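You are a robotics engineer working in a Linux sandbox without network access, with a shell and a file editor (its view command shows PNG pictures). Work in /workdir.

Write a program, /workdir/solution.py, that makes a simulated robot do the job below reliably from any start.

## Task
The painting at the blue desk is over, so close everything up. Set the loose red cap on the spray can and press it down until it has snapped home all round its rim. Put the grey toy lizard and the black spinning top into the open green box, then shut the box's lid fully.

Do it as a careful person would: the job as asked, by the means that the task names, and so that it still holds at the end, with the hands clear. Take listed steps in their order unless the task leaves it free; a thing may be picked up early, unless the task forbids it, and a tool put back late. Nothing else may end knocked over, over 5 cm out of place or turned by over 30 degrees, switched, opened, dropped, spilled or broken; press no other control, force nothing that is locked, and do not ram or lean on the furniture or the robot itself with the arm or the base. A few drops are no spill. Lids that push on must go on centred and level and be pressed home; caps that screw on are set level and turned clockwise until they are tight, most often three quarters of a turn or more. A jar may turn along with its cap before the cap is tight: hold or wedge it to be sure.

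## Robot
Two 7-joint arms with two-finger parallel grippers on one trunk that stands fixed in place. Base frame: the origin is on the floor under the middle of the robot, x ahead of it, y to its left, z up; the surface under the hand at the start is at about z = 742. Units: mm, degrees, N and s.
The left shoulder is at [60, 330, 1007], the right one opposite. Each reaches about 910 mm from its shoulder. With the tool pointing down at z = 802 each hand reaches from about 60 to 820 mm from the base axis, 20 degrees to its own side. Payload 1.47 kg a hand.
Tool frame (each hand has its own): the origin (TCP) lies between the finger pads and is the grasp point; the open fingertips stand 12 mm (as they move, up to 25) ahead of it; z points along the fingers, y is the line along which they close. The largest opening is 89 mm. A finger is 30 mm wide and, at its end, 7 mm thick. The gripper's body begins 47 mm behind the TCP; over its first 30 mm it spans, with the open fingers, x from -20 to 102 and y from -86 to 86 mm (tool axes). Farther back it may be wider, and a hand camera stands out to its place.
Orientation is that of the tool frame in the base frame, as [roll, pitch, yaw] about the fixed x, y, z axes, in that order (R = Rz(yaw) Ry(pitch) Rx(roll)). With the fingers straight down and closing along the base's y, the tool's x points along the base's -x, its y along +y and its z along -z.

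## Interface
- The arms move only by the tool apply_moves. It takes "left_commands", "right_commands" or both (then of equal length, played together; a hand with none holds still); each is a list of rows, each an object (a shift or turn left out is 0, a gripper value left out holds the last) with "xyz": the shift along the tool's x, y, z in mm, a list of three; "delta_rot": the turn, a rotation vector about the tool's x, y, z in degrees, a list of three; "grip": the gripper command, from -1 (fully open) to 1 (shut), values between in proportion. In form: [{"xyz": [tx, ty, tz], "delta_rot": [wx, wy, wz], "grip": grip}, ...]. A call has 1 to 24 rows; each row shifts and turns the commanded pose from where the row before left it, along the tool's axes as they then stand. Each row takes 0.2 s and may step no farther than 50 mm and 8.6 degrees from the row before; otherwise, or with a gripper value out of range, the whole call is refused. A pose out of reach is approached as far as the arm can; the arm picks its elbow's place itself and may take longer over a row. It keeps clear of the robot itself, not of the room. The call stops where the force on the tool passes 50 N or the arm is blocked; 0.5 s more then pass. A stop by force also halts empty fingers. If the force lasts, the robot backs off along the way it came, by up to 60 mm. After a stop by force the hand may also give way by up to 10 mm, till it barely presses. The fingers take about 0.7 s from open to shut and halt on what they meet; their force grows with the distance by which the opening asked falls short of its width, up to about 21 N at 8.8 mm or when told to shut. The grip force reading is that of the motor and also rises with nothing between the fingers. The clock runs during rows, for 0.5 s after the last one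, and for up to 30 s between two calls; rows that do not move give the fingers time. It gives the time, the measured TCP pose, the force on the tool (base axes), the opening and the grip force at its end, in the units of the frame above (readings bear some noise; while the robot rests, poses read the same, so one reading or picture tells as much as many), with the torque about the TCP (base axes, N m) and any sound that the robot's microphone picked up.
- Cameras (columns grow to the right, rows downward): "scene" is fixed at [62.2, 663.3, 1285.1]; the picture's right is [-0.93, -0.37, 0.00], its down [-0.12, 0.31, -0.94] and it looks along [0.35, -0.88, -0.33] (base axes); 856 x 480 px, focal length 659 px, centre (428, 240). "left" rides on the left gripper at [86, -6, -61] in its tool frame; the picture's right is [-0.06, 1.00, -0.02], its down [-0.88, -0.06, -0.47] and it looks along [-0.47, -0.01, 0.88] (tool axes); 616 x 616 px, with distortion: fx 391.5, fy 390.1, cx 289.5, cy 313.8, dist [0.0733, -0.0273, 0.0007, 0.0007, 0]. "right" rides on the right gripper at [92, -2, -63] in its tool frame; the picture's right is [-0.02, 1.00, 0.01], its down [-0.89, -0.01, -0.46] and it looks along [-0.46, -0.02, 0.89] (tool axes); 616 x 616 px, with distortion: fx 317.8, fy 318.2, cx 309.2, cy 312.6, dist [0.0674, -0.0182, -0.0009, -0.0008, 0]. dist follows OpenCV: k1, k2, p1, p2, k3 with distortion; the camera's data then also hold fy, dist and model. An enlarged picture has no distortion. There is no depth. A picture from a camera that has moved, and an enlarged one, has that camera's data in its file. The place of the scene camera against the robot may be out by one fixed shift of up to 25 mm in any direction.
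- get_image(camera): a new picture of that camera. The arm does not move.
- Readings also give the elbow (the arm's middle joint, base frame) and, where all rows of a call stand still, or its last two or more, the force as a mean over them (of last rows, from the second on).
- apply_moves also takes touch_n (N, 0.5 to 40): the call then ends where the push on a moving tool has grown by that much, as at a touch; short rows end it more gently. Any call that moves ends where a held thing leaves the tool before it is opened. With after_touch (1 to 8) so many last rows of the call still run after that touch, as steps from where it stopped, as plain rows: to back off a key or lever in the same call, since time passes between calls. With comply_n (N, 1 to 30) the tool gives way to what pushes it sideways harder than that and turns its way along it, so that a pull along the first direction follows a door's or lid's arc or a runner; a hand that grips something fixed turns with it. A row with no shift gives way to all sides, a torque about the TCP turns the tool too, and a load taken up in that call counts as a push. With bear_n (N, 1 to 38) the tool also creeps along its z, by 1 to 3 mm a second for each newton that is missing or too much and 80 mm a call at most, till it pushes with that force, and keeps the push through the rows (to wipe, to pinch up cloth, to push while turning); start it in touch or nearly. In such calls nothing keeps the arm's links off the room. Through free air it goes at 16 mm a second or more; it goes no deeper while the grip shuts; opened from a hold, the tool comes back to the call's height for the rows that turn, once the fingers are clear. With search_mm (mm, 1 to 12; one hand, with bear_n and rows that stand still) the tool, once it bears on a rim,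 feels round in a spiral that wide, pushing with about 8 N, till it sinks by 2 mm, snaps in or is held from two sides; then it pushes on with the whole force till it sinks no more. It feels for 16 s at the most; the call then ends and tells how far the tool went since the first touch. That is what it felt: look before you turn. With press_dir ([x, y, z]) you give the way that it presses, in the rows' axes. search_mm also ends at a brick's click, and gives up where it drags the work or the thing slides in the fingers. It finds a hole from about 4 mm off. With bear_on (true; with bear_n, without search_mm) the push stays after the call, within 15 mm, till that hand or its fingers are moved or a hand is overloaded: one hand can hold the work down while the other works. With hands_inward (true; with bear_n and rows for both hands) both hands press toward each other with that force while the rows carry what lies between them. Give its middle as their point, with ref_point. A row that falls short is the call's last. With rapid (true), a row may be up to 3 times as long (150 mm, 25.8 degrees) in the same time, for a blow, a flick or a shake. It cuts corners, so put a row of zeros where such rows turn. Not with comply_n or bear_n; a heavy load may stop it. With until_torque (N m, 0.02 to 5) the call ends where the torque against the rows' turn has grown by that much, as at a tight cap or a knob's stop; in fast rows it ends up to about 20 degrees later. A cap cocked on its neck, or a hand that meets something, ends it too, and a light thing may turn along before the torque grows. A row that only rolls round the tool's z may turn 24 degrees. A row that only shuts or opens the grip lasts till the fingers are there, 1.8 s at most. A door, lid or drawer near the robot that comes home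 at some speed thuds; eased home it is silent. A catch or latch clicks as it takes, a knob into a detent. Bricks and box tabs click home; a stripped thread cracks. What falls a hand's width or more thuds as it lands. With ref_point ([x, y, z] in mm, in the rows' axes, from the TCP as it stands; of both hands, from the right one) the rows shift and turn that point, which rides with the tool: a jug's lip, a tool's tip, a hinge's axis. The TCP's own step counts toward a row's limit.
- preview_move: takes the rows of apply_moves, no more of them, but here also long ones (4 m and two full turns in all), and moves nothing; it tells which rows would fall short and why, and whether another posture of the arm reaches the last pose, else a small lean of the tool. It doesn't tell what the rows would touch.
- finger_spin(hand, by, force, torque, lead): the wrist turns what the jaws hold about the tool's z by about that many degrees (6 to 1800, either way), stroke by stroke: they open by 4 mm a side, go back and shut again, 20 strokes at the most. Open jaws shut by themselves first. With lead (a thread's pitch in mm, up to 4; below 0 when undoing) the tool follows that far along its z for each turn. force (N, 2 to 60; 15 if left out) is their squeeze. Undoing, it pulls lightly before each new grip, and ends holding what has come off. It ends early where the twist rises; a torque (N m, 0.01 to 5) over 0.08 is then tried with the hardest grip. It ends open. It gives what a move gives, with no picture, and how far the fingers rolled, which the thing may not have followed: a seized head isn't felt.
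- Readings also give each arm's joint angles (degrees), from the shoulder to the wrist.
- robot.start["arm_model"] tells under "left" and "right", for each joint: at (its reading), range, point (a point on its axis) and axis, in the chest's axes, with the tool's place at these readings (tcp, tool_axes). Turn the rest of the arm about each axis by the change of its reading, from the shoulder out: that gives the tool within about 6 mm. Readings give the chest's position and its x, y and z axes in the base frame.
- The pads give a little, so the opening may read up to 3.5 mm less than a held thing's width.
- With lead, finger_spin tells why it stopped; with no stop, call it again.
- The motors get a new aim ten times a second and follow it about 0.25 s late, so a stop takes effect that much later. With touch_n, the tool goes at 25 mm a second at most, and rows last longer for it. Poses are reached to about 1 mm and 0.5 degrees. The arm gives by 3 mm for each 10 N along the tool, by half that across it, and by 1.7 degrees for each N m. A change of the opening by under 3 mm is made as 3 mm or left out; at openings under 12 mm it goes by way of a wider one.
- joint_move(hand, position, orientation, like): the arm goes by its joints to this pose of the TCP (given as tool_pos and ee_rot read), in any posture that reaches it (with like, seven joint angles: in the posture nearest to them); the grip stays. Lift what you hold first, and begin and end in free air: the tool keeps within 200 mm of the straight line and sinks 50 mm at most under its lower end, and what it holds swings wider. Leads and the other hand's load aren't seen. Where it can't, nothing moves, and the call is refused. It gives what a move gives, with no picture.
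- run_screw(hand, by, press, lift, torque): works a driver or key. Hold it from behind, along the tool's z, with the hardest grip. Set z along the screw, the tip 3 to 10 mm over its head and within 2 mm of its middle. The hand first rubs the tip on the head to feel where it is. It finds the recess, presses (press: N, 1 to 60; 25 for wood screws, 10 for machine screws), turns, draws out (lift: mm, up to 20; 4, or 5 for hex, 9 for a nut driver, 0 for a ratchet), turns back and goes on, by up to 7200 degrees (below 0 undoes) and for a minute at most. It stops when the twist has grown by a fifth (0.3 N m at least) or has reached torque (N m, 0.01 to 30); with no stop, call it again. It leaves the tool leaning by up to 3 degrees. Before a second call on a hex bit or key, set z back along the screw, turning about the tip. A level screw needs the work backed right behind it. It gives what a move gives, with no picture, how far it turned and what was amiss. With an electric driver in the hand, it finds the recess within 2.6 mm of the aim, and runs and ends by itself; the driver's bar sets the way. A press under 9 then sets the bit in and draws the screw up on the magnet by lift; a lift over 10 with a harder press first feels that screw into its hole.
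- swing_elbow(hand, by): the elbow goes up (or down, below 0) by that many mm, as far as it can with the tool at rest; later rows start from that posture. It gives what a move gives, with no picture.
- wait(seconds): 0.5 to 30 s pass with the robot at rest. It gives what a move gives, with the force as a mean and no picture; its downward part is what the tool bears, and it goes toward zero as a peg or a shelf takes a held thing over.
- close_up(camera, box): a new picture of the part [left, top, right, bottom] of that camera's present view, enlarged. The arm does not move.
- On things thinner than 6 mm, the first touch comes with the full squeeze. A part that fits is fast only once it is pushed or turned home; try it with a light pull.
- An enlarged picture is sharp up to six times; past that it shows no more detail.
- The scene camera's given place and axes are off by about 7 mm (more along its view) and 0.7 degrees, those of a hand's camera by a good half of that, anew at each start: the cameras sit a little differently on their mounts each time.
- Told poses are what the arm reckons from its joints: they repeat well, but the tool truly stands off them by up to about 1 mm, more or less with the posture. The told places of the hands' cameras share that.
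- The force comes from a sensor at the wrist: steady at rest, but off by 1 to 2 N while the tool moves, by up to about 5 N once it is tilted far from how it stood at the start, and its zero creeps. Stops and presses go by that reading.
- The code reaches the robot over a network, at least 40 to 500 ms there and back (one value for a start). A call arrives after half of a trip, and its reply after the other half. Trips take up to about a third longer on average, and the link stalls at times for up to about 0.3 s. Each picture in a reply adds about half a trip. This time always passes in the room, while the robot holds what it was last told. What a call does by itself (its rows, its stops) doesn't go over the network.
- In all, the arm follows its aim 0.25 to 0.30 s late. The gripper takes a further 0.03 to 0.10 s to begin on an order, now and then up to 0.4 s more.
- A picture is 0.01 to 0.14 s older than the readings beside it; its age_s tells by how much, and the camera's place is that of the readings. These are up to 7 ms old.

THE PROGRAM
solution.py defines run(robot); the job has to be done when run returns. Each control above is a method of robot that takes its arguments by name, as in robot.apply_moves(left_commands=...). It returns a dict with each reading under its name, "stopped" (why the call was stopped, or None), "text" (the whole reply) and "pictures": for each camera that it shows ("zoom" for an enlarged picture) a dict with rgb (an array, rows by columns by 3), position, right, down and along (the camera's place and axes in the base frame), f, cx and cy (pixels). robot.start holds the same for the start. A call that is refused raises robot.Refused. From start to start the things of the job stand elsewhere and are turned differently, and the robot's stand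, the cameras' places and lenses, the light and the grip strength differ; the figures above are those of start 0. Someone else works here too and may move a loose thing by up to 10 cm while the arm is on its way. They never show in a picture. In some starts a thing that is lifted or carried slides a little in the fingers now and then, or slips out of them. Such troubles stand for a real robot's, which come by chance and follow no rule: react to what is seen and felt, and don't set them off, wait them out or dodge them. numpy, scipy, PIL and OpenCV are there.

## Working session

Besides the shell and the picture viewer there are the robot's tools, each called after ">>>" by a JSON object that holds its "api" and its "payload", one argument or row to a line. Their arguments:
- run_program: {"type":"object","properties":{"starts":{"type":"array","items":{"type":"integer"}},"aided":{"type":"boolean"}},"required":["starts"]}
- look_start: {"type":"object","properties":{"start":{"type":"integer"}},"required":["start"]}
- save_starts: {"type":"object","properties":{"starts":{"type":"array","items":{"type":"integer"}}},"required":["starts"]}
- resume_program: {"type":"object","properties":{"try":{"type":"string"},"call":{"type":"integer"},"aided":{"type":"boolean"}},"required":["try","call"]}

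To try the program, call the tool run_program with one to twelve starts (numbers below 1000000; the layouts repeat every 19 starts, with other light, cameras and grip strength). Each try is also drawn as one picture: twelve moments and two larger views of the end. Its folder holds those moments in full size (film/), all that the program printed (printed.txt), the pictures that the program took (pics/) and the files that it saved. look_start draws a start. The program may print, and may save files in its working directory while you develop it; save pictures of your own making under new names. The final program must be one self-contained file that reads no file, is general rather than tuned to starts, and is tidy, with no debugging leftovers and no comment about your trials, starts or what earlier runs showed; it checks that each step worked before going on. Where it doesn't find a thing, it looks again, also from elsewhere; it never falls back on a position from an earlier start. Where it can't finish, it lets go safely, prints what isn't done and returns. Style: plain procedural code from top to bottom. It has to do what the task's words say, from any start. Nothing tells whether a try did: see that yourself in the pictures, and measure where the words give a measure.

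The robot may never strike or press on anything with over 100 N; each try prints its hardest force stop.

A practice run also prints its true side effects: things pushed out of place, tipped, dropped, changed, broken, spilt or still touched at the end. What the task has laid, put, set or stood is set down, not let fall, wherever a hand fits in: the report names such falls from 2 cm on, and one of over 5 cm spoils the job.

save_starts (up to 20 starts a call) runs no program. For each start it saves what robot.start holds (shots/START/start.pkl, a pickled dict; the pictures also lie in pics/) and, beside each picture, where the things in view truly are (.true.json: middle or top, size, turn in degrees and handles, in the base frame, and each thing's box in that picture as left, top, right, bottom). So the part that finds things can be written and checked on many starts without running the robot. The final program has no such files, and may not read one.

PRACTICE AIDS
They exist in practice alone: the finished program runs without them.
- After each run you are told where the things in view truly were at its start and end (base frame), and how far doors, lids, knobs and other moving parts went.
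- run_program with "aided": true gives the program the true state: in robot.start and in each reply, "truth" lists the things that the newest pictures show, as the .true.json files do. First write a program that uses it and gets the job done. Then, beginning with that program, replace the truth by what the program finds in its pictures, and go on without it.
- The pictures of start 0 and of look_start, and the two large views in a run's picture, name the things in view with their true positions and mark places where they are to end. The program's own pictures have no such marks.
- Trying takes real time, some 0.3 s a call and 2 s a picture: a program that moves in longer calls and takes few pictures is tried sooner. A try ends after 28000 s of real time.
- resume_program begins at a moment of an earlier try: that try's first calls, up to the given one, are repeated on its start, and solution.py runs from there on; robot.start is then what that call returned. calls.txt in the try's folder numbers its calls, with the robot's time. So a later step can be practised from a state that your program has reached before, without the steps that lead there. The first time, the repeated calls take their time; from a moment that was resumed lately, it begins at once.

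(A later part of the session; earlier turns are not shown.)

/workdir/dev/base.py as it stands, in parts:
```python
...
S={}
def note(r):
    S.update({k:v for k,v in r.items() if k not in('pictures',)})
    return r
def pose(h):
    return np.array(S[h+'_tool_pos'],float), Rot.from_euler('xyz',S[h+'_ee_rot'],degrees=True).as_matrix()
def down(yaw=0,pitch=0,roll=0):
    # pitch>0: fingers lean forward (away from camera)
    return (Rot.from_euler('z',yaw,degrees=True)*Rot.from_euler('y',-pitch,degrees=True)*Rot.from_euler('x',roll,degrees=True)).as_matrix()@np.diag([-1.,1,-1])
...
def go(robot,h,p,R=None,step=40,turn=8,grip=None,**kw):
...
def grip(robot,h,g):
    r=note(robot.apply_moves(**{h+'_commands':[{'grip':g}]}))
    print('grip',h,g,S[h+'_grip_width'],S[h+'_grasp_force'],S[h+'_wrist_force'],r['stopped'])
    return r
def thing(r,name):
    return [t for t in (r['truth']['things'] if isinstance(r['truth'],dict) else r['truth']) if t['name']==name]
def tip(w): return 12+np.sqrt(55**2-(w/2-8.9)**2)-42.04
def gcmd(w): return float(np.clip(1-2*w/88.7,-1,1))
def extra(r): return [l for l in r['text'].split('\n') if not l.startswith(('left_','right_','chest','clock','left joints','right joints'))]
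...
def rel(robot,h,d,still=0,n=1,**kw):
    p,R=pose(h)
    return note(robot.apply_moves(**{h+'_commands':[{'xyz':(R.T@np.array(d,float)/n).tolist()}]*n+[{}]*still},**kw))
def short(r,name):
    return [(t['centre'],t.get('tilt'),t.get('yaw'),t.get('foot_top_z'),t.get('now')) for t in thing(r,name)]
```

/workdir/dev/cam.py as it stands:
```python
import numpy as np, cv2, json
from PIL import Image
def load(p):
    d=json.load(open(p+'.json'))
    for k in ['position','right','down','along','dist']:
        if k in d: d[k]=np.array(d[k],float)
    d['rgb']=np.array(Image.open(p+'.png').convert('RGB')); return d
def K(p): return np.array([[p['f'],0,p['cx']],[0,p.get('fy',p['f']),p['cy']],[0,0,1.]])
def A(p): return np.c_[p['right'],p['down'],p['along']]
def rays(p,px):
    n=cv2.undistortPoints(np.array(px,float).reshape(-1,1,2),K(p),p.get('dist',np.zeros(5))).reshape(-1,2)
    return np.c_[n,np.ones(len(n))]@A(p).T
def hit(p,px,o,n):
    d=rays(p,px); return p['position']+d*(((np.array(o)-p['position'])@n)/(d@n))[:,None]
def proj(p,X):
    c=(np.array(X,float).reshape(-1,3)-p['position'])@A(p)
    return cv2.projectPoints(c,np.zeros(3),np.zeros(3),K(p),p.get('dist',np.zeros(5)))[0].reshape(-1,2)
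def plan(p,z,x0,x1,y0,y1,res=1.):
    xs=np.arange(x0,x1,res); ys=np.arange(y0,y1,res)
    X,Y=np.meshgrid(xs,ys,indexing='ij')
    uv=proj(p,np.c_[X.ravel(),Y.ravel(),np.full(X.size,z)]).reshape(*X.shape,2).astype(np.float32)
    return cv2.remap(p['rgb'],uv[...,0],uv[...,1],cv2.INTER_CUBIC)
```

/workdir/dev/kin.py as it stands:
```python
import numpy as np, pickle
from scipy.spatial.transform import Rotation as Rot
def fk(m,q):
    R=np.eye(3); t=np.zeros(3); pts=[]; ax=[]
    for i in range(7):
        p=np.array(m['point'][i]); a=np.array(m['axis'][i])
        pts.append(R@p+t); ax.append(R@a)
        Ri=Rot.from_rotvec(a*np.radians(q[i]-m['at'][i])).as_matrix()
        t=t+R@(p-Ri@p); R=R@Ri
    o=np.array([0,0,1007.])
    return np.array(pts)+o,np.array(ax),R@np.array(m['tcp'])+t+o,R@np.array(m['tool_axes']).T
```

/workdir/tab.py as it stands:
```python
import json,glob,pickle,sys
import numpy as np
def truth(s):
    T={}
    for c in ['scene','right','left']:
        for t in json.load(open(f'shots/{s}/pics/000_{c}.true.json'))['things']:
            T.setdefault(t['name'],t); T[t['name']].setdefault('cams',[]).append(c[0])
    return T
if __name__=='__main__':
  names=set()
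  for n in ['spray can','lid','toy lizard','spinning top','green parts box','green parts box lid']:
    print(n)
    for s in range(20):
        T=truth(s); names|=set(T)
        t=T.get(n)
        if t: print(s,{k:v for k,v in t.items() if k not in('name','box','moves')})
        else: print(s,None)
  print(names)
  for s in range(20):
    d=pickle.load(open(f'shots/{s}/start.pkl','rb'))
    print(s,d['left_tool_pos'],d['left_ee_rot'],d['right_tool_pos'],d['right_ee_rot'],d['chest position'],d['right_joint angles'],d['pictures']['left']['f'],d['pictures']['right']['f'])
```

View /workdir/v/a.png

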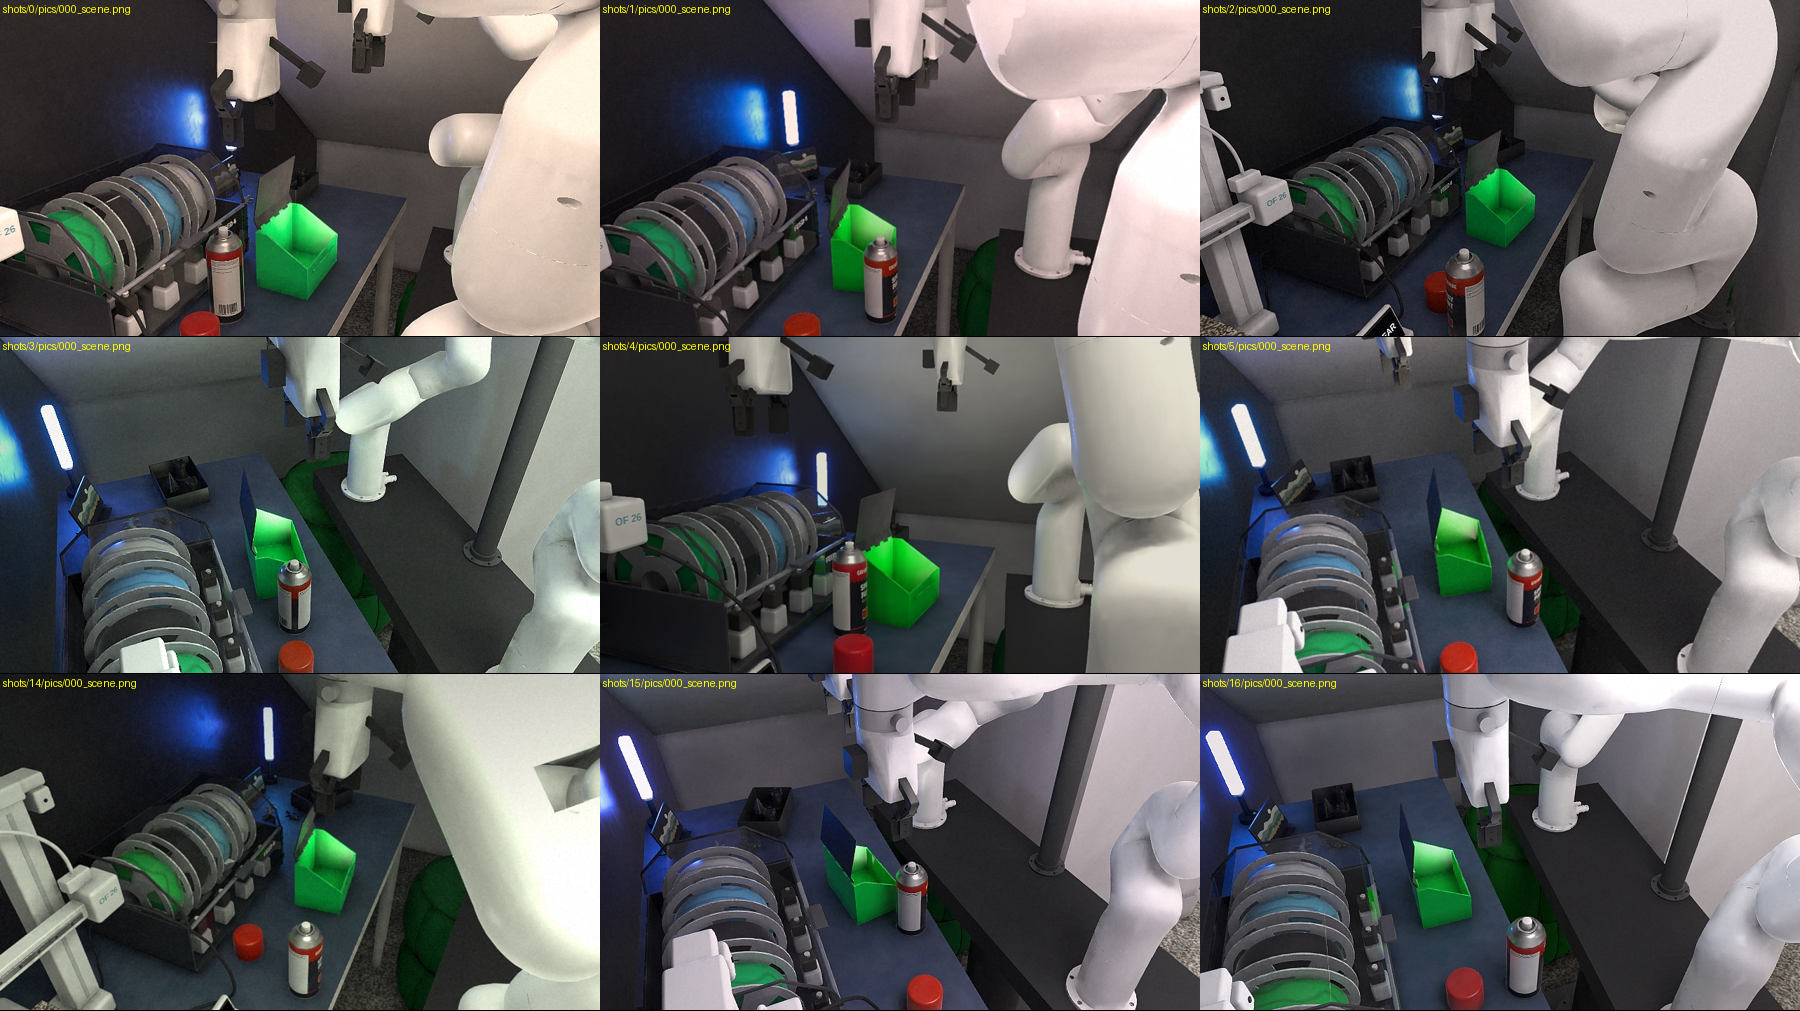

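```bash
cd /workdir/dev; python3 -c "
from cam import *
np.set_printoptions(precision=0,suppress=True)
p=load('../shots/0/pics/000_scene')
a=np.radians(-1.6); u=np.array([np.cos(a),np.sin(a),0])
for w in [851,871,900]:
  X=hit(p,[(453,200),(403,140),(295,2)],[w,-300,742],u); print(w,X, np.degrees(np.arctan2(X[2,2]-X[0,2],X[2,1]-X[0,1])))
  d=(X[2]-X[0])[1:]; d/=np.linalg.norm(d); n=np.array([d[1],-d[0]])
  print('clear', [(np.array(q)-X[0,1:])@n for q in [(-205,1456),(-126,1421),(-219,1397),(-330,1304),(-420,1010),(-400,1247)]])
"; cd ..; python3 -c "
from tab import *
np.set_printoptions(precision=0,suppress=True)
for s in range(19):
    T=truth(s)
    if 'spool feeder lid' not in T: print(s,T.keys()); continue
    L=T['spool feeder lid']; v=np.array(L['axis'][:2]); u=np.array(L['pivot'][:2])-L['handles'][0][:2]; u/=np.linalg.norm(u); v=np.array([-u[1],u[0]]); o=np.array(L['centre'][:2])
    g=lambda p: np.array([(p[:2]-o)@u,(p[:2]-o)@v])
    f=lambda n: g(T[n]['centre'])
    d=pickle.load(open(f'shots/{s}/start.pkl','rb')); P=np.array(d['arm_model']['right']['point']); dz=T['lid']['foot_top_z'][0]
    print(s,round(np.degrees(np.arctan2(u[1],u[0]))),'sh',g(P[0]),'el',g(P[3]),round(P[3][2]+1007-dz),'wr',g(P[4]),round(P[4][2]+1007-dz),'top',f('spinning top'),'liz',f('toy lizard'),'cap',f('lid'),'can',f('spray can'),'box',f('green parts box'),[(n,f(n),T[n]['size']) for n in ['spool feeder','black tray','brass nozzle','model tree'] if n in T])
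"
```

```text
851 [[  818. -1487.   628.]
 [  829. -1075.   918.]
 [  843.  -570.  1292.]] 35.90236305599425
clear [np.float64(81.13534356994197), np.float64(155.81200995264837), np.float64(120.71669276212481), np.float64(130.9572762636849), np.float64(316.32588947122923), np.float64(136.07986771118433)]
871 [[  836. -1539.   612.]
 [  848. -1118.   909.]
 [  863.  -600.  1292.]] 35.90236305599425
clear [np.float64(99.00310957588474), np.float64(173.67977595859114), np.float64(138.58445876806758), np.float64(148.82504226962766), np.float64(334.193655477172), np.float64(153.947633717127)]
900 [[  863. -1616.   589.]
 [  875. -1180.   896.]
 [  890.  -644.  1293.]] 35.90236305599425
clear [np.float64(124.91137028450171), np.float64(199.58803666720812), np.float64(164.49271947668456), np.float64(174.73330297824464), np.float64(360.1019161857889), np.float64(179.85589442574397)]
0 -2 sh [-604. -385.] el [-673. -130.] 403 wr [-460. -177.] 679 top [   1. -297.] liz [  14. -459.] cap [-224.   93.] can [-215.    1.] box [-276. -175.] []
1 dict_keys(['spray can', 'toy lizard', 'green parts box inside', 'spinning top', 'green parts box lid', 'green parts box', 'lid', 'spool feeder dry button'])
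2 -2 sh [-572. -385.] el [-509. -151.] 429 wr [-224. -247.] 610 top [  20. -311.] liz [  23. -456.] cap [-270.  124.] can [-349.  174.] box [-271. -168.] []
3 3 sh [-606. -383.] el [-683. -187.] 478 wr [-405. -257.] 682 top [  -7. -300.] liz [  20. -461.] cap [-223.   82.] can [-259.  -21.] box [-274. -176.] []
4 -6 sh [-570. -358.] el [-673. -196.] 485 wr [-387. -308.] 654 top [   8. -303.] liz [  18. -462.] cap [-288.   87.] can [-227.  -30.] box [-275. -162.] [('spool feeder', array([-1., -8.]), [392.0, 285.0, 128.0])]
5 -7 sh [-572. -394.] el [-620. -293.] 541 wr [-288. -314.] 656 top [  -9. -315.] liz [  18. -448.] cap [-209.  113.] can [-366.   26.] box [-283. -152.] []
6 -4 sh [-541. -407.] el [-614. -204.] 463 wr [-357. -254.] 697 top [  -6. -320.] liz [  23. -453.] cap [-215.  111.] can [-304.   -9.] box [-272. -159.] []
7 2 sh [-592. -363.] el [-677. -203.] 504 wr [-353. -297.] 602 top [  21. -302.] liz [  18. -445.] cap [-233.   85.] can [-308.   16.] box [-272. -165.] []
8 2 sh [-591. -365.] el [-483. -212.] 496 wr [-180. -309.] 644 top [ -24. -311.] liz [  22. -449.] cap [-245.   79.] can [-329.  131.] box [-269. -167.] [('brass nozzle', array([  -9., -370.]), [21.0, 8.0, 8.0])]
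9 4 sh [-597. -349.] el [-669. -141.] 462 wr [-404. -235.] 672 top [  11. -321.] liz [  11. -447.] cap [-206.   92.] can [-294.   -9.] box [-281. -154.] []
10 4 sh [-591. -381.] el [-641. -130.] 408 wr [-425. -185.] 680 top [ -14. -325.] liz [  14. -453.] cap [-267.  127.] can [-314.   35.] box [-272. -162.] [('spool feeder', array([-2., -8.]), [392.0, 285.0, 128.0])]
11 -6 sh [-563. -378.] el [-598. -230.] 521 wr [-273. -305.] 632 top [  23. -300.] liz [  22. -439.] cap [-226.   77.] can [-196.  -10.] box [-281. -155.] []
12 1 sh [-651. -390.] el [-678. -257.] 528 wr [-350. -350.] 611 top [ -10. -310.] liz [  15. -460.] cap [-232.  147.] can [-284.   27.] box [-274. -154.] [('black tray', array([-119., -559.]), [174.0, 117.0, 51.0]), ('model tree', array([ -98., -555.]), [40.0, 40.0, 66.0])]
13 -1 sh [-580. -385.] el [-644. -250.] 527 wr [-320. -338.] 628 top [ -21. -309.] liz [  17. -457.] cap [-230.  107.] can [-333.    1.] box [-272. -169.] []
14 6 sh [-708. -391.] el [-755. -140.] 413 wr [-537. -201.] 681 top [   3. -309.] liz [  19. -448.] cap [-200.   88.] can [-340.  123.] box [-276. -159.] []
15 -6 sh [-549. -402.] el [-670. -219.] 452 wr [-371. -246.] 634 top [  18. -316.] liz [  19. -452.] cap [-294.  159.] can [-347.  -26.] box [-280. -152.] []
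16 3 sh [-650. -367.] el [-764. -349.] 528 wr [-441. -269.] 641 top [  32. -316.] liz [  16. -454.] cap [-259.   97.] can [-373.  103.] box [-273. -166.] []
17 1 sh [-563. -382.] el [-647. -194.] 473 wr [-378. -263.] 688 top [  20. -304.] liz [  18. -456.] cap [-209.  126.] can [-352.   71.] box [-271. -157.] []
18 -3 sh [-579. -344.] el [-598. -239.] 531 wr [-278. -328.] 645 top [  18. -312.] liz [  22. -456.] cap [-252.   87.] can [-346.  161.] box [-271. -165.] [('model tree', array([-119., -564.]), [40.0, 40.0, 66.0])]
```

```bash
cd /workdir/dev; cat >> kin.py <<'E'
from scipy.optimize import least_squares
def swivel(P):
    s,e,w=P[0],P[3],P[4]; a=(w-s)/np.linalg.norm(w-s); up=np.array([0,0,1.])-a*a[2]; up/=np.linalg.norm(up); l=np.cross(up,a)
    return np.degrees(np.arctan2((e-s)@l,(e-s)@up))
def ik(m,p,R,sw,q0):
    def f(q):
        P,_,t,Q=fk(m,q); return np.r_[t-p,300*Rot.from_matrix(Q.T@R).as_rotvec(),swivel(P)-sw,1e-3*(q-q0)]
    r=least_squares(f,q0); return r.x,np.linalg.norm(r.fun[:6])
def ceil(p): return ((1456+0.724*(p[1]+205))-p[2])*0.81
E
python3 -c "
from kin import *
from base import down
np.set_printoptions(precision=0,suppress=True,linewidth=200)
d=pickle.load(open('../shots/0/start.pkl','rb')); m=d['arm_model']['right']
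for q in [m['at'],[-135.2, -64.2, 90.7, 78.6, 58.9, 102.8, 144.5],[-125.7, -70.3, 94.1, 94.4, 70.5, 84.3, 141.5],[-83.3, -74.4, 99.0, 149.5, 129.5, 51.9, 108.9],[-92.2, -59.0, 55.3, 131.2, 44.9, 91.8, 126.0]]: print(round(swivel(fk(m,q)[0])),end=' ')
print([round(swivel(np.array(pickle.load(open(f'../shots/{s}/start.pkl','rb'))['arm_model']['right']['point']))) for s in range(20)])
for name,p,R in [('box5 low',[379,-124,772],down(-14,15)),('box5 high',[335,-114,930],down(-14,15)),('box6 low',[347,-101,778],down(-4,15)),('box1 low',[432,-200,772],down(8,15)),('box1 high',[390,-205,930],down(8,15)),('box10 high',[320,-95,930],down(10,15)),('liz',[675,-418,766],down(-72)),('top',[667,-259,800],down(-20)),('top14',[759,-176,805],down(-20))]:
    print(name)
    q=np.array([10,10,10,120,0,50,200.])
    for sw in [0,12,25,45,60]:
        q,e=ik(m,np.array(p,float),R,sw,q); P=fk(m,q)[0]
        print('  ',sw,q,round(e,1),P[3],round(ceil(P[3])),round(ceil(P[4])))
"
```

```text
110 72 72 73 65 [110, 29, 82, 71, 51, 31, 81, 46, 58, 75, 106, 44, 37, 38, 105, 70, 16, 71, 30, 59]
box5 low
   0 [ 32.   4.   0. 153. -42.  16. 266.] 0.0 [ 123. -290. 1295.] 80 376
   12 [110.  13. -70. 156.  -2.  11. 237.] 0.0 [  78. -236. 1289.] 117 396
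   25 [121.  26. -73. 153.  43.  17. 204.] 0.0 [  29. -182. 1263.] 170 424
   45 [128.  46. -78. 149.  70.  33. 186.] 0.0 [ -34. -126. 1203.] 251 439
   60 [131.  61. -82. 148.  80.  46. 182.] 0.0 [ -71. -100. 1143.] 315 443
box5 high
   0 [ 45. -27.  -0. 152. -17.  49. 249.] 0.0 [  -1. -390. 1292.] 24 264
   12 [ 23. -29.  21. 152.  -3.  47. 238.] 0.0 [ -39. -351. 1287.] 51 273
   25 [  4. -35.  39. 152.  12.  48. 226.] 0.0 [ -76. -307. 1271.] 90 283
   45 [-15. -48.  56. 150.  34.  55. 209.] 0.0 [-120. -237. 1225.] 168 297
   60 [-24. -60.  62. 149.  46.  63. 199.] 0.0 [-141. -189. 1175.] 237 306
box6 low
   0 [ 37.   1.   1. 156. -41.  15. 261.] 0.0 [ 105. -295. 1299.] 74 379
   12 [131.  12. -85. 159.   2.  10. 230.] 0.0 [  56. -246. 1293.] 108 398
   25 [134.  25. -79. 156.  46.  17. 197.] 0.0 [   3. -198. 1267.] 157 425
   45 [138.  46. -82. 152.  71.  33. 181.] 0.0 [ -66. -149. 1207.] 235 438
   60 [140.  60. -84. 151.  81.  47. 176.] 0.0 [-105. -125. 1147.] 297 441
box1 low
   0 [ 15.   6.   0. 156. -27.   4. 214.] 0.0 [ 138. -308. 1294.] 71 342
   12 [ 88.  14. -58. 153.  48.   8. 158.] 0.0 [ 107. -232. 1284.] 123 385
   25 [103.  27. -71. 150.  71.  19. 142.] 0.0 [  76. -176. 1261.] 175 394
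   45 [111.  46. -79. 149.  85.  37. 135.] 0.0 [  32. -108. 1204.] 261 397
   60 [113.  61. -83. 148.  91.  51. 135.] 0.0 [   5.  -72. 1145.] 330 397
box1 high
   0 [ 22. -31.  -0. 157.  -6.  40. 198.] 0.0 [ -39. -371. 1285.] 41 223
   12 [  4. -33.  19. 156.  10.  41. 186.] 0.0 [ -58. -321. 1280.] 74 233
   25 [-13. -38.  36. 155.  26.  44. 174.] 0.0 [ -74. -267. 1265.] 118 242
   45 [-33. -50.  52. 153.  46.  54. 159.] 0.0 [ -89. -185. 1220.] 203 253
   60 [-43. -61.  58. 152.  57.  65. 151.] 0.0 [ -88. -131. 1172.] 274 258
box10 high
   0 [ 46. -30.  -0. 155. -13.  44. 225.] 0.0 [ -10. -403. 1287.] 21 266
   12 [ 27. -32.  19. 155.   2.  43. 213.] 0.0 [ -48. -365. 1282.] 47 274
   25 [  9. -37.  37. 155.  19.  45. 201.] 0.0 [ -85. -322. 1267.] 85 283
   45 [-10. -49.  53. 153.  40.  53. 184.] 0.0 [-132. -254. 1222.] 161 296
   60 [-20. -61.  60. 151.  52.  63. 175.] 0.0 [-154. -205. 1172.] 229 303
liz
   0 [ -8.  43.   0.  89.  -0.  48. 244.] 0.0 [ 297. -364. 1184.] 127 240
   12 [  5.  45. -17.  88.  16.  49. 234.] 0.0 [ 302. -323. 1180.] 155 248
   25 [ 18.  49. -34.  87.  32.  53. 226.] 0.0 [ 308. -282. 1165.] 191 254
   45 [ 30.  60. -55.  85.  53.  63. 216.] 0.0 [ 314. -231. 1128.] 251 260
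   60 [ 36.  69. -68.  84.  66.  71. 212.] 0.0 [ 317. -205. 1092.] 295 263
top
   0 [  7.  38.   0.  92.  -0.  50. 207.] 0.0 [ 280. -304. 1205.] 145 295
   12 [ 22.  40. -19.  91.  15.  52. 197.] 0.0 [ 276. -262. 1201.] 173 302
   25 [ 35.  45. -37.  90.  31.  56. 189.] 0.0 [ 271. -220. 1186.] 210 309
   45 [ 48.  56. -58.  88.  51.  65. 179.] 0.0 [ 266. -167. 1147.] 272 316
   60 [ 53.  66. -71.  87.  64.  74. 174.] 0.0 [ 264. -139. 1110.] 319 319
top14
   0 [ 12.  66.   0.  40.  -0.  73. 212.] 0.0 [ 343. -268. 1076.] 271 335
   12 [ 17.  67. -13.  40.  12.  74. 209.] 0.0 [ 340. -256. 1075.] 279 338
   25 [ 22.  69. -27.  39.  26.  76. 205.] 0.0 [ 338. -244. 1069.] 290 341
   45 [ 27.  73. -47.  38.  46.  80. 200.] 0.0 [ 336. -231. 1057.] 308 345
   60 [ 30.  77. -62.  37.  60.  84. 198.] 0.0 [ 336. -226. 1047.] 319 346
```

```bash
cd /workdir/dev; cat > t1.py <<'E'
import sys; sys.path.insert(0,'..'); import os
from kin import *
from base import down
os.chdir('..')
from tab import truth
np.set_printoptions(precision=0,suppress=True,linewidth=200)
d=pickle.load(open('shots/0/start.pkl','rb')); m=d['arm_model']['right']
for s in [0,1,2,4,5,6,10,12,14,17]:
    b=truth(s)['green parts box inside']; y=b['yaw']+90; R=down(y,8)
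    o=[]
    for sw in [30,50,70]:
      for hgt in [25,90,165]:
        p=np.array(b['top'])-R[:,2]*hgt
        q,e=ik(m,p,R,sw,np.array([-50,-50,90,140,60,40,180.])); o.append(q[6])
    print(s,y,np.array(o),q,fk(m,q)[0][3])
E
python3 t1.py; cd ..; cat dev/base.py - > solution.py <<'E'
def run(robot):
    note(robot.start); h='right'; L=[]
    def g(p,R):
        p0,R0=pose(h); q0=S['right_joint angles']
        r=go(robot,h,p,R); print('   ',S['right_elbow'],extra(r)); L.append((q0,p0,R0,*pose(h),S['right_joint angles']))
    g([380,-250,1050],down(0))
    g([480,-330,950],down(0))
    g([560,-360,900],down(0))
    r=note(robot.swing_elbow(hand=h,by=60)); print(S['right_elbow'],S['right_joint angles'],extra(r))
    g([560,-360,900],down(90))
    g([660,-400,860],down(90))
    g([560,-360,900],down(90))
    g([400,-360,900],down(60))
    g([320,-300,900],down(20,8))
    g([350,-130,910],down(20,8))
    g([380,-130,840],down(20,8))
    g([350,-130,910],down(20,8))
    g([320,-300,900],down(20,8))
    g([480,-360,900],down(140))
    g([480,-360,900],down(280))
    g([660,-400,860],down(280))
    g([480,-360,900],down(280))
    g([480,-360,900],down(140))
    g([480,-360,900],down(20))
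    pickle.dump(L,open('moves.pkl','wb'))
E
```

```text
0 -3.0 [177. 187. 195. 167. 174. 181. 164. 167. 171.] [-46. -67.  68. 143.  61.  76. 171.] [ -87. -107. 1139.]
1 8.0 [148. 159. 166. 140. 147. 153. 138. 141. 145.] [-60. -67.  67. 143.  63.  78. 145.] [ -29.  -78. 1139.]
2 -8.0 [188. 198. 205. 177. 185. 191. 173. 177. 181.] [-39. -67.  65. 144.  57.  77. 181.] [-113. -127. 1140.]
4 -12.0 [184. 195. 202. 173. 181. 188. 169. 173. 178.] [-43. -68.  63. 147.  57.  77. 178.] [-100. -116. 1137.]
5 -14.0 [193. 203. 210. 182. 190. 196. 178. 182. 186.] [-42. -67.  68. 143.  58.  76. 186.] [-102. -118. 1139.]
6 -4.0 [189. 199. 206. 178. 185. 192. 173. 177. 182.] [-34. -68.  65. 145.  57.  77. 182.] [-132. -145. 1139.]
10 10.0 [172. 181. 189. 162. 169. 175. 158. 162. 165.] [-38. -67.  66. 143.  60.  77. 165.] [-116. -131. 1141.]
12 6.0 [171. 178. 185. 161. 166. 172. 157. 160. 163.] [-56. -65.  74. 133.  64.  77. 163.] [ -45.  -87. 1142.]
14 12.0 [169. 174. 180. 158. 163. 167. 154. 157. 160.] [-63. -64.  78. 124.  65.  77. 160.] [ -12.  -75. 1143.]
17 -3.0 [187. 198. 205. 176. 184. 190. 172. 176. 180.] [-34. -68.  65. 145.  57.  77. 180.] [-130. -143. 1139.]
```

>>> {"api": "run_program", "payload": {
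  "starts": [0],
  "aided": true
}}

```text
start 0: the program ran to its end; ended at 45 s after 19 calls; force stops 0; side effects: none; picture: runs/006_start0/film.png
truly, at the start (base frame, mm): spray can middle [459.0, 45.0, 828.0], turned 94.0 degrees; toy lizard middle [676.0, -421.0, 747.0], turned -72.0 degrees; green parts box inside top [395.0, -129.0, 745.0], turned -93.0 degrees; spinning top middle [667.0, -259.0, 768.0], turned -53.0 degrees; green parts box lid middle [446.0, -132.0, 917.0], turned to 112.0 degrees (shut 0.0, open 112.0); spool feeder lid middle [674.0, 38.0, 934.0], turned to -0.0 degrees (shut 0.0, open 72.0); lid middle [453.0, 137.0, 766.0], turned -96.0 degrees; gantry lead middle [521.0, 281.0, 821.0]; green parts box middle [393.0, -129.0, 801.0], turned -93.0 degrees; filament spool middle [686.0, 83.0, 864.0], turned -2.0 degrees; filament spool middle [684.0, -5.0, 864.0], turned -2.0 degrees; filament spool middle [688.0, 171.0, 864.0], turned 177.0 degrees; open printer preheat button middle [390.0, 310.0, 767.0], slid to -0.0 (shut 0.0, open 3.0); filament spool middle [681.0, -93.0, 864.0], turned -2.0 degrees; open printer stop button middle [391.0, 338.0, 767.0], slid to -0.0 (shut 0.0, open 3.0); spool feeder dry button middle [524.0, -154.0, 776.0], slid to -0.0 (shut 0.0, open 3.0)
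truly, at the end (base frame, mm): spray can middle [459.0, 45.0, 828.0], turned 94.0 degrees; toy lizard middle [676.0, -421.0, 747.0], turned -72.0 degrees; green parts box inside top [395.0, -129.0, 745.0], turned -93.0 degrees; spinning top middle [667.0, -259.0, 768.0], turned -53.0 degrees; green parts box lid middle [446.0, -132.0, 917.0], turned to 112.0 degrees (shut 0.0, open 112.0); model tower middle [560.0, -472.0, 774.0], turned -92.0 degrees; toy lizard middle [602.0, -396.0, 747.0], turned -32.0 degrees; black tray middle [580.0, -519.0, 767.0], turned -92.0 degrees; model tree middle [600.0, -520.0, 778.0], turned -52.0 degrees; spool feeder dry button middle [524.0, -154.0, 776.0], slid to -0.0 (shut 0.0, open 3.0); nozzle tray middle [672.0, -288.0, 755.0], turned -75.0 degrees; model tower middle [560.0, -565.0, 774.0], turned -12.0 degrees; brass nozzle middle [679.0, -314.0, 749.0], turned -65.0 degrees; green parts box middle [393.0, -129.0, 801.0], turned -93.0 degrees; relief picture middle [762.0, -465.0, 787.0], turned -88.0 degrees; filament spool middle [681.0, -93.0, 864.0], turned -2.0 degrees
truly, parts that move: green parts box lid turns from 0 (shut) to 112 (open) degrees: 112 at the start, 112 to 112 on the way, 112 at the end; spool feeder lid turns from 0 (shut) to 72 (open) degrees: -0 at the start, -0 to -0 on the way, -0 at the end; open printer preheat button slides from 0 (shut) to 3 (open) mm: -0 at the start, -0 to -0 on the way, -0 at the end; open printer stop button slides from 0 (shut) to 3 (open) mm: -0 at the start, -0 to -0 on the way, -0 at the end; spool feeder dry button slides from 0 (shut) to 3 (open) mm: -0 at the start, -0 to -0 on the way, -0 at the end
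18.8] []
[199.0, -131.9, 1181.2] [-112.6, -53.7, 89.7, 112.2, 55.8, 76.9, 139.0] []
go right [ 560 -360  900] -> [ 560.2 -361.2  899.7] rot err 0.28  [0.2, -0.2, 0.0] [-114.8, -37.6, 99.6, 113.5, 41.4, 65.9, 57.6] 
    [184.8, -182.9, 1233.9] []
go right [ 660 -400  860] -> [ 659.5 -399.5  861.2] rot err 0.33  [0.1, -0.3, 0.0] [-141.7, -51.6, 116.0, 88.6, 48.2, 70.7, 56.0] 
    [281.0, -216.1, 1171.0] []
go right [ 560 -360  900] -> [ 560.4 -359.1  899.5] rot err 0.3  [0.2, -0.4, -0.1] [-114.5, -36.7, 100.2, 113.8, 40.3, 64.9, 58.5] 
    [182.9, -184.9, 1235.9] []
go right [ 400 -360  900] -> [ 400.  -359.8  901.6] rot err 0.32  [0.1, -0.3, -0.3] [-76.0, -48.1, 63.8, 144.7, 45.6, 69.5, 77.8] 
    [57.0, -121.9, 1220.1] []
go right [ 320 -300  900] -> [ 320.  -300.1  899. ] rot err 0.2  [0.2, -0.1, 0.1] [-53.8, -76.1, 52.1, 163.3, 57.3, 82.7, 118.7] 
    [-70.0, -82.1, 1109.1] []
go right [ 350 -130  910] -> [ 350.3 -131.1  909.4] rot err 0.0  [-0.1, -0.2, 0.0] [-45.9, -76.8, 64.9, 146.3, 66.6, 85.7, 144.3] 
    [-100.8, -95.8, 1096.1] []
go right [ 380 -130  840] -> [ 379.9 -130.1  839.9] rot err 0.34  [0.0, 0.0, 0.3] [-51.3, -70.2, 79.7, 146.1, 75.4, 73.2, 141.4] 
    [-69.9, -85.1, 1114.9] []
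go right [ 350 -130  910] -> [ 349.9 -129.3  910.3] rot err 0.14  [0.2, 0.3, 0.3] [-43.3, -72.2, 64.9, 146.6, 64.2, 81.5, 146.2] 
    [-104.9, -108.9, 1118.1] []
go right [ 320 -300  900] -> [ 319.2 -300.8  900.7] rot err 0.21  [0.2, 0.0, 0.0] [-49.0, -71.2, 49.4, 163.9, 53.3, 77.5, 122.1] 
    [-84.9, -103.0, 1134.0] []
go right [ 480 -360  900] -> [ 479.3 -359.9  899.1] rot err 0.36  [-0.1, 0.0, -0.1] [-69.3, -10.2, 64.0, 133.6, 11.6, 51.3, 27.3] 
    [94.2, -285.9, 1299.1] []
go right [ 480 -360  900] -> [ 479.7 -359.9  899.4] rot err 0.32  [0.1, 0.2, 0.0] [-51.7, -6.2, 46.8, 133.5, 6.2, 51.0, -109.0] 
    [92.1, -309.1, 1302.1] []
go right [ 660 -400  860] -> [ 660.2 -400.8  859.1] rot err 0.25  [0.4, -0.3, 0.2] [-36.6, 38.4, 38.8, 90.1, -26.5, 61.2, -90.7] 
    [251.0, -431.0, 1211.1] []
go right [ 480 -360  900] -> [ 479.5 -360.5  900.6] rot err 0.3  [0.5, -0.1, 0.1] [-54.5, -6.9, 49.6, 133.5, 6.5, 51.0, -109.0] 
    [92.1, -306.1, 1301.8] []
go right [ 480 -360  900] -> [ 479.4 -359.6  900.2] rot err 0.51  [0.0, -0.1, -0.1] [-74.5, -11.8, 68.7, 132.9, 14.0, 52.5, 24.7] 
    [96.1, -277.0, 1297.9] []
go right [ 480 -360  900] -> [ 479.2 -359.5  900.4] rot err 0.37  [0.3, 0.0, -0.1] [-91.5, -36.6, 79.7, 131.1, 41.2, 63.2, 124.7] 
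    [115.9, -164.1, 1248.1] []
```

```bash
cd /workdir/dev; head -8 ../runs/006_start0/printed.txt | cut -c1-200; cat > t2.py <<'E'
from kin import *
np.set_printoptions(precision=0,suppress=True,linewidth=200)
d=pickle.load(open('../shots/0/start.pkl','rb')); m=d['arm_model']['right']
L=pickle.load(open('../runs/006_start0/moves.pkl','rb'))
for q0,p0,R0,p1,R1,q1 in L:
    q=np.array(q0,float); rv=Rot.from_matrix(R1@R0.T).as_rotvec()
    for t in np.linspace(0,1,40):
        p=p0+t*(p1-p0); R=Rot.from_rotvec(rv*t).as_matrix()@R0
        P,ax,tc,Q=fk(m,q)
        J=np.r_[np.cross(ax,tc-P).T,ax.T]
        q+=np.degrees(np.linalg.pinv(J)@np.r_[p-tc,Rot.from_matrix(R@Q.T).as_rotvec()])
    print(round(swivel(fk(m,q0)[0])),'->',round(swivel(fk(m,q1)[0])),'pred',round(swivel(fk(m,q)[0])),np.array(q1),q)
E
python3 t2.py
```

```text
go right [ 380 -250 1050] -> [ 380.5 -250.3 1049.3] rot err 0.22  [0.0, 0.1, -0.4] [-80.2, -73.2, 47.9, 124.8, 49.6, 111.5, 140.6] 
    [52.0, -57.0, 1125.2] []
go right [ 480 -330  950] -> [ 480.1 -329.3  950.6] rot err 0.24  [0.1, 0.0, -0.3] [-98.4, -68.2, 69.0, 123.0, 60.3, 94.6, 133.3] 
    [147.2, -75.0, 1133.1] []
go right [ 560 -360  900] -> [ 560.2 -360.4  901. ] rot err 0.54  [0.1, -0.3, 0.0] [-114.2, -68.9, 81.9, 110.9, 67.7, 89.2, 133.5] 
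    [219.0, -104.0, 1118.8] []
[199.0, -131.9, 1181.2] [-112.6, -53.7, 89.7, 112.2, 55.8, 76.9, 139.0] []
go right [ 560 -360  900] -> [ 560.2 -361.2  899.7] rot err 0.28  [0.2, -0.2, 0.0] [-114.8, -37.6, 99.6, 113.5, 41.4, 65.9, 57.6] 
110 -> 89 pred 89 [-80. -73.  48. 125.  50. 112. 141.] [-80. -73.  48. 125.  50. 112. 141.]
89 -> 77 pred 78 [-98. -68.  69. 123.  60.  95. 133.] [-99. -69.  69. 123.  61.  95. 133.]
77 -> 75 pred 75 [-114.  -69.   82.  111.   68.   89.  134.] [-114.  -68.   82.  111.   67.   89.  134.]
58 -> 39 pred 39 [-115.  -38.  100.  114.   41.   66.   58.] [-115.  -38.  100.  113.   41.   66.   58.]
39 -> 46 pred 45 [-142.  -52.  116.   89.   48.   71.   56.] [-142.  -51.  116.   89.   48.   71.   56.]
46 -> 38 pred 40 [-114.  -37.  100.  114.   40.   65.   58.] [-114.  -38.   99.  114.   42.   66.   58.]
38 -> 48 pred 49 [-76. -48.  64. 145.  46.  70.  78.] [-76. -49.  64. 145.  46.  70.  78.]
48 -> 70 pred 71 [-54. -76.  52. 163.  57.  83. 119.] [-54. -76.  52. 163.  57.  83. 119.]
70 -> 80 pred 82 [-46. -77.  65. 146.  67.  86. 144.] [-47. -79.  65. 146.  68.  88. 144.]
80 -> 72 pred 77 [-51. -70.  80. 146.  75.  73. 141.] [-52. -76.  79. 146.  78.  78. 140.]
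72 -> 75 pred 75 [-43. -72.  65. 147.  64.  82. 146.] [-43. -72.  65. 147.  64.  81. 146.]
75 -> 63 pred 63 [-49. -71.  49. 164.  53.  78. 122.] [-49. -71.  49. 164.  53.  78. 122.]
63 -> 10 pred 10 [-69. -10.  64. 134.  12.  51.  27.] [-70. -11.  65. 134.  12.  51.  27.]
10 -> 5 pred 5 [ -52.   -6.   47.  134.    6.   51. -109.] [ -54.   -6.   49.  133.    7.   51. -109.]
5 -> -23 pred -22 [-37.  38.  39.  90. -26.  61. -91.] [-36.  38.  37.  90. -25.  61. -91.]
-23 -> 6 pred 6 [ -54.   -7.   50.  134.    6.   51. -109.] [ -55.   -7.   50.  134.    7.   51. -109.]
6 -> 12 pred 10 [-74. -12.  69. 133.  14.  52.  25.] [-70. -10.  65. 133.  12.  52.  27.]
12 -> 39 pred 39 [-92. -37.  80. 131.  41.  63. 125.] [-91. -36.  80. 131.  41.  63. 125.]
```

```bash
cd /workdir; python3 -c "
import pickle,numpy as np
from scipy.spatial.transform import Rotation as Rot
np.set_printoptions(precision=0,suppress=True)
for s in range(20):
    d=pickle.load(open(f'shots/{s}/start.pkl','rb')); o=[]
    for h in ['left','right']:
        R=Rot.from_euler('xyz',d[h+'_ee_rot'],degrees=True).as_matrix(); p=d['pictures'][h]; a=R.T@p['along']
        o+=[R.T@(p['position']-d[h+'_tool_pos']),round(np.degrees(np.arctan2(-a[0],a[2])))]
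    print(*o,end=' | ')
"
cat dev/base.py - > solution.py <<'E'
def run(robot):
    note(robot.start)
    h='right'
    liz=thing(robot.start,'toy lizard')[0]; top=thing(robot.start,'spinning top')[0]; box=thing(robot.start,'green parts box inside')[0]; lid=thing(robot.start,'green parts box lid')[0]
    desk=liz['foot_top_z'][0]
    go(robot,'left',[330,260,1080],down(0))
    go(robot,h,[480,-330,950],down(30))
    a=np.radians(liz['yaw']); c=np.array(liz['centre'][:2])-3.6*np.array([np.cos(a),np.sin(a)])
    R=down(liz['yaw']+180)
    go(robot,h,[*c,desk+120],R,grip=gcmd(58))
    robot.get_image(camera='right')
    go(robot,h,[*c,desk+45],R)
    go(robot,h,[*c,desk+10],R,step=3,touch_n=3); print(S['right_elbow'],'tip',S['right_tool_pos'][2]-desk,tip(58))
    rel(robot,h,[0,0,3.5])
    robot.get_image(camera='right')
    grip(robot,h,1)
    r=go(robot,h,[*c,desk+130],R)
    r=robot.get_image(camera='right'); print(short(r,'toy lizard'))
    b=np.array(box['top']); yb=box['yaw']+90; u=np.array([np.cos(np.radians(yb)),np.sin(np.radians(yb)),0]); v=np.array([-u[1],u[0],0])
    Z=np.array([0,0,1.])
    RB=R=down(yb,8)@Rot.from_euler('z',-15,degrees=True).as_matrix()
    go(robot,h,b-200*v-10*u+170*Z,R)
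    go(robot,h,b-25*u+170*Z,R); print(S['right_elbow'])
    robot.get_image(camera='right')
    r=go(robot,h,b+15*Z-3*u,R,step=5,touch_n=3); print(extra(r))
    robot.get_image(camera='right'); robot.close_up(camera='scene',box=[250,150,600,450])
    grip(robot,h,gcmd(50))
    go(robot,h,b-25*u+170*Z,R)
    r=robot.get_image(camera='right'); print(short(r,'toy lizard'),short(r,'green parts box'))
    go(robot,h,b-200*v-10*u+170*Z,R)
    c=top['centre'][:2]; R=down(60)
    go(robot,h,[c[0]-100,c[1]-50,desk+200],R,grip=gcmd(66))
    go(robot,h,[*c,desk+120],R); print(S['right_elbow'])
    go(robot,h,[*c,top['foot_top_z'][1]-13+tip(50)],R,step=5,touch_n=3)
    grip(robot,h,1)
    go(robot,h,[*c,desk+150],R,step=20)
    r=robot.get_image(camera='right'); print(short(r,'spinning top'))
    R=RB
    go(robot,h,b-200*v-10*u+200*Z,R)
    go(robot,h,b-35*u+200*Z-18*v,R)
    r=go(robot,h,b+45*Z-18*v-15*u,R,step=5,touch_n=3); print(extra(r))
    robot.close_up(camera='scene',box=[250,150,600,450])
    grip(robot,h,gcmd(58))
    go(robot,h,b-35*u+200*Z-18*v,R)
    r=robot.get_image(camera='right'); print(short(r,'spinning top'),short(r,'green parts box'))
    go(robot,h,b-280*v+20*u+200*Z,R)
    h='left'; R=down(yb); P=np.array(lid['pivot'])
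    def arc(f,r=92): return P+r*(-u*np.cos(np.radians(f))+Z*np.sin(np.radians(f)))+15*u+24*Z
    go(robot,h,arc(100)+70*Z,R,grip=1)
    go(robot,h,arc(100),R,step=20)
    for f in range(90,-20,-10):
        r=go(robot,h,arc(f,92 if f>10 else 100),R,step=6); print(f,short(r,'green parts box lid'),short(r,'green parts box'))
        if f in (80,30): robot.close_up(camera='scene',box=[250,150,600,450])
    p=pose(h)[0]-12*u
    go(robot,h,p,R)
    r=go(robot,h,p-50*Z,R,step=3,touch_n=12); print(short(r,'green parts box lid'),short(r,'green parts box'),extra(r))
    robot.close_up(camera='scene',box=[250,150,600,450])
    go(robot,h,p+130*Z,R,grip=-1)
    r=robot.get_image(camera='left'); print(short(r,'green parts box lid'),short(r,'green parts box'))
E
```

```text
[ 87.  -6. -60.] 28 [ 93.  -2. -62.] 27 | [ 93.  -2. -62.] 33 [ 90.  -4. -63.] 32 | [ 90.   7. -66.] 32 [ 89.  -3. -64.] 36 | [ 87.   2. -61.] 26 [ 86.   4. -62.] 35 | [ 90.   3. -66.] 31 [ 89.   2. -64.] 26 | [ 91.   5. -66.] 32 [ 95.   4. -66.] 28 | [ 87.  -3. -66.] 27 [ 88.  -5. -61.] 30 | [ 86.  -2. -63.] 30 [ 89.   5. -67.] 31 | [ 88.   5. -65.] 31 [ 91.   5. -61.] 30 | [ 88.  -1. -63.] 29 [ 86.   6. -63.] 35 | [ 93.  -2. -62.] 29 [ 96.   3. -66.] 30 | [ 92.  -3. -62.] 27 [ 94.  -3. -66.] 27 | [ 88.   2. -60.] 29 [ 94.   4. -63.] 32 | [ 90.  -4. -66.] 33 [ 95.   4. -64.] 29 | [ 96.   3. -65.] 32 [ 90.  -3. -66.] 33 | [ 87.  -5. -63.] 28 [ 89.  -2. -66.] 34 | [ 89.   4. -61.] 35 [ 92.  -6. -64.] 29 | [ 87.  -1. -63.] 34 [ 92.   4. -64.] 29 | [ 91.  -5. -62.] 33 [ 94.   1. -64.] 27 | [ 89.  -1. -61.] 36 [ 95.  -3. -66.] 31 | 
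```

>>> {"api": "run_program", "payload": {
  "starts": [0],
  "aided": true
}}

```text
start 0: the program ran to its end; ended at 89 s after 57 calls; force stops 0; side effects: none; picture: runs/007_start0/film.png
truly, at the start (base frame, mm): spray can middle [459.0, 45.0, 828.0], turned 94.0 degrees; toy lizard middle [676.0, -421.0, 747.0], turned -72.0 degrees; green parts box inside top [395.0, -129.0, 745.0], turned -93.0 degrees; spinning top middle [667.0, -259.0, 768.0], turned -53.0 degrees; green parts box lid middle [446.0, -132.0, 917.0], turned to 112.0 degrees (shut 0.0, open 112.0); spool feeder lid middle [674.0, 38.0, 934.0], turned to -0.0 degrees (shut 0.0, open 72.0); lid middle [453.0, 137.0, 766.0], turned -96.0 degrees; gantry lead middle [521.0, 281.0, 821.0]; green parts box middle [393.0, -129.0, 801.0], turned -93.0 degrees; filament spool middle [686.0, 83.0, 864.0], turned -2.0 degrees; filament spool middle [684.0, -5.0, 864.0], turned -2.0 degrees; filament spool middle [688.0, 171.0, 864.0], turned 177.0 degrees; open printer preheat button middle [390.0, 310.0, 767.0], slid to -0.0 (shut 0.0, open 3.0); filament spool middle [681.0, -93.0, 864.0], turned -2.0 degrees; open printer stop button middle [391.0, 338.0, 767.0], slid to -0.0 (shut 0.0, open 3.0); spool feeder dry button middle [524.0, -154.0, 776.0], slid to -0.0 (shut 0.0, open 3.0)
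truly, at the end (base frame, mm): spray can middle [459.0, 45.0, 828.0], turned 94.0 degrees; toy lizard middle [676.0, -422.0, 747.0], turned -72.0 degrees; spinning top middle [387.0, -151.0, 768.0], turned -104.0 degrees; green parts box lid middle [396.0, -129.0, 848.0], turned to 2.6 degrees (shut 0.0, open 112.0); green parts box middle [395.0, -129.0, 801.0], turned -93.0 degrees; model tower middle [560.0, -473.0, 774.0], turned -92.0 degrees; model tower middle [559.0, -566.0, 774.0], turned -12.0 degrees; toy lizard middle [602.0, -396.0, 747.0], turned -32.0 degrees; black tray middle [580.0, -520.0, 767.0], turned -92.0 degrees; spool feeder dry button middle [524.0, -154.0, 776.0], slid to -0.0 (shut 0.0, open 3.0); model tree middle [600.0, -521.0, 778.0], turned -52.0 degrees; nozzle tray middle [673.0, -288.0, 755.0], turned -75.0 degrees; filament spool middle [681.0, -93.0, 864.0], turned -2.0 degrees; lid middle [453.0, 137.0, 766.0], turned -96.0 degrees; spool feeder lid middle [674.0, 38.0, 934.0], turned to -0.0 degrees (shut 0.0, open 72.0); filament spool middle [684.0, -5.0, 864.0], turned -2.0 degrees
truly, parts that move: green parts box lid turns from 0 (shut) to 112 (open) degrees: 112 at the start, 2.5 to 112 on the way, 2.6 at the end; spool feeder lid turns from 0 (shut) to 72 (open) degrees: -0 at the start, -0 to -0 on the way, -0 at the end; open printer preheat button slides from 0 (shut) to 3 (open) mm: -0 at the start, -0 to -0 on the way, -0 at the end; open printer stop button slides from 0 (shut) to 3 (open) mm: -0 at the start, -0 to -0 on the way, -0 at the end; spool feeder dry button slides from 0 (shut) to 3 (open) mm: -0 at the start, -0 to -0 on the way, -0 at the end; open printer start button slides from 0 (shut) to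 3 (open) mm: -0 at the start, -0 to -0 on the way, -0 at the end; open printer gantry slides from -112 (shut) to 100 (open) mm: -0 at the start, -0 to -0 on the way, -0 at the end
0.1, 0.0, 0.1] [51.2, 20.1, 2.7, 92.3, -1.0, 67.5, -128.7] 
50 [([413.0, -129.0, 907.0], None, None, None, 73.9)] [([392.0, -128.0, 801.0], 0, -93.0, [742.0, 860.0], None)]
go left [ 389.6 -129.1  947.1] -> [ 389.5 -128.5  946.2] rot err 0.37  [-0.4, 0.3, 0.0] [51.5, 19.3, 3.1, 95.4, -0.9, 65.6, -128.0] 
40 [([406.0, -129.0, 900.0], None, None, None, 63.2)] [([392.0, -128.0, 801.0], 0, -93.0, [742.0, 860.0], None)]
go left [ 380.4 -128.6  934. ] -> [ 380.9 -129.   934.1] rot err 0.44  [0.1, 0.2, 0.1] [51.9, 18.9, 3.6, 98.1, -1.1, 63.3, -127.6] 
30 [([400.0, -129.0, 893.0], None, None, None, 53.8)] [([392.0, -128.0, 801.0], 0, -93.0, [742.0, 860.0], None)]
go left [ 373.6 -128.3  919.5] -> [ 373.4 -127.8  920. ] rot err 0.37  [0.0, 0.1, 0.2] [52.3, 18.3, 3.8, 101.4, -1.6, 60.1, -126.1] 
20 [([396.0, -129.0, 885.0], None, None, None, 43.7)] [([392.0, -128.0, 801.0], 0, -93.0, [742.0, 860.0], None)]
go left [ 361.6 -127.6  905.4] -> [ 362.  -128.3  905.3] rot err 0.33  [0.1, 0.2, 0.0] [52.8, 18.1, 4.3, 104.2, -1.8, 57.5, -125.0] 
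10 [([393.0, -128.0, 877.0], None, None, None, 33.9)] [([392.0, -128.0, 801.0], 0, -93.0, [742.0, 860.0], None)]
go left [ 360.1 -127.6  888. ] -> [ 359.2 -127.8  887.6] rot err 0.54  [0.0, 0.2, 0.1] [52.6, 19.5, 4.6, 105.2, -1.6, 55.7, -125.5] 
0 [([391.0, -128.0, 864.0], None, None, None, 20.2)] [([392.0, -128.0, 801.0], 0, -93.0, [742.0, 860.0], None)]
go left [ 361.6 -127.6  870.6] -> [ 362.1 -127.3  870.9] rot err 0.41  [0.0, 0.3, 0.1] [52.2, 20.6, 4.7, 106.7, -1.7, 52.7, -125.2] 
-10 [([393.0, -128.0, 851.0], None, None, None, 6.4)] [([392.0, -128.0, 801.0], 0, -93.0, [742.0, 860.0], None)]
go left [ 350.1 -126.7  870.9] -> [ 350.1 -126.1  870.7] rot err 0.37  [0.0, 0.3, 0.0] [53.1, 19.2, 5.0, 108.8, -2.3, 51.8, -123.6] 
go left [ 350.1 -126.7  820.9] -> [ 350.6 -128.   858.1] rot err 0.41 stopped in row 9 (left hand): the force on the tool changed by as much [-0.8, 0.4, 2.0] [52.8, 20.8, 5.3, 108.7, -2.8, 50.7, -123.7] 
[([396.0, -130.0, 848.0], None, None, None, 2.5)] [([394.0, -130.0, 801.0], 0, -93.0, [742.0, 860.0], None)] ["stopped in row 9 (left hand): the force on the tool changed by as much as was asked; the commanded pose now lies on the row's line, as far along as the tool got"]
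go left [ 350.1 -126.7 1000.9] -> [ 349.6 -125.2  999.4] rot err 0.32  [0.0, 0.0, -0.5] [51.0, 12.5, 7.3, 96.2, -1.7, 71.5, -124.5] 
[([396.0, -129.0, 848.0], None, None, None, 2.6)] [([395.0, -129.0, 801.0], 0, -93.0, [742.0, 860.0], None)]
```

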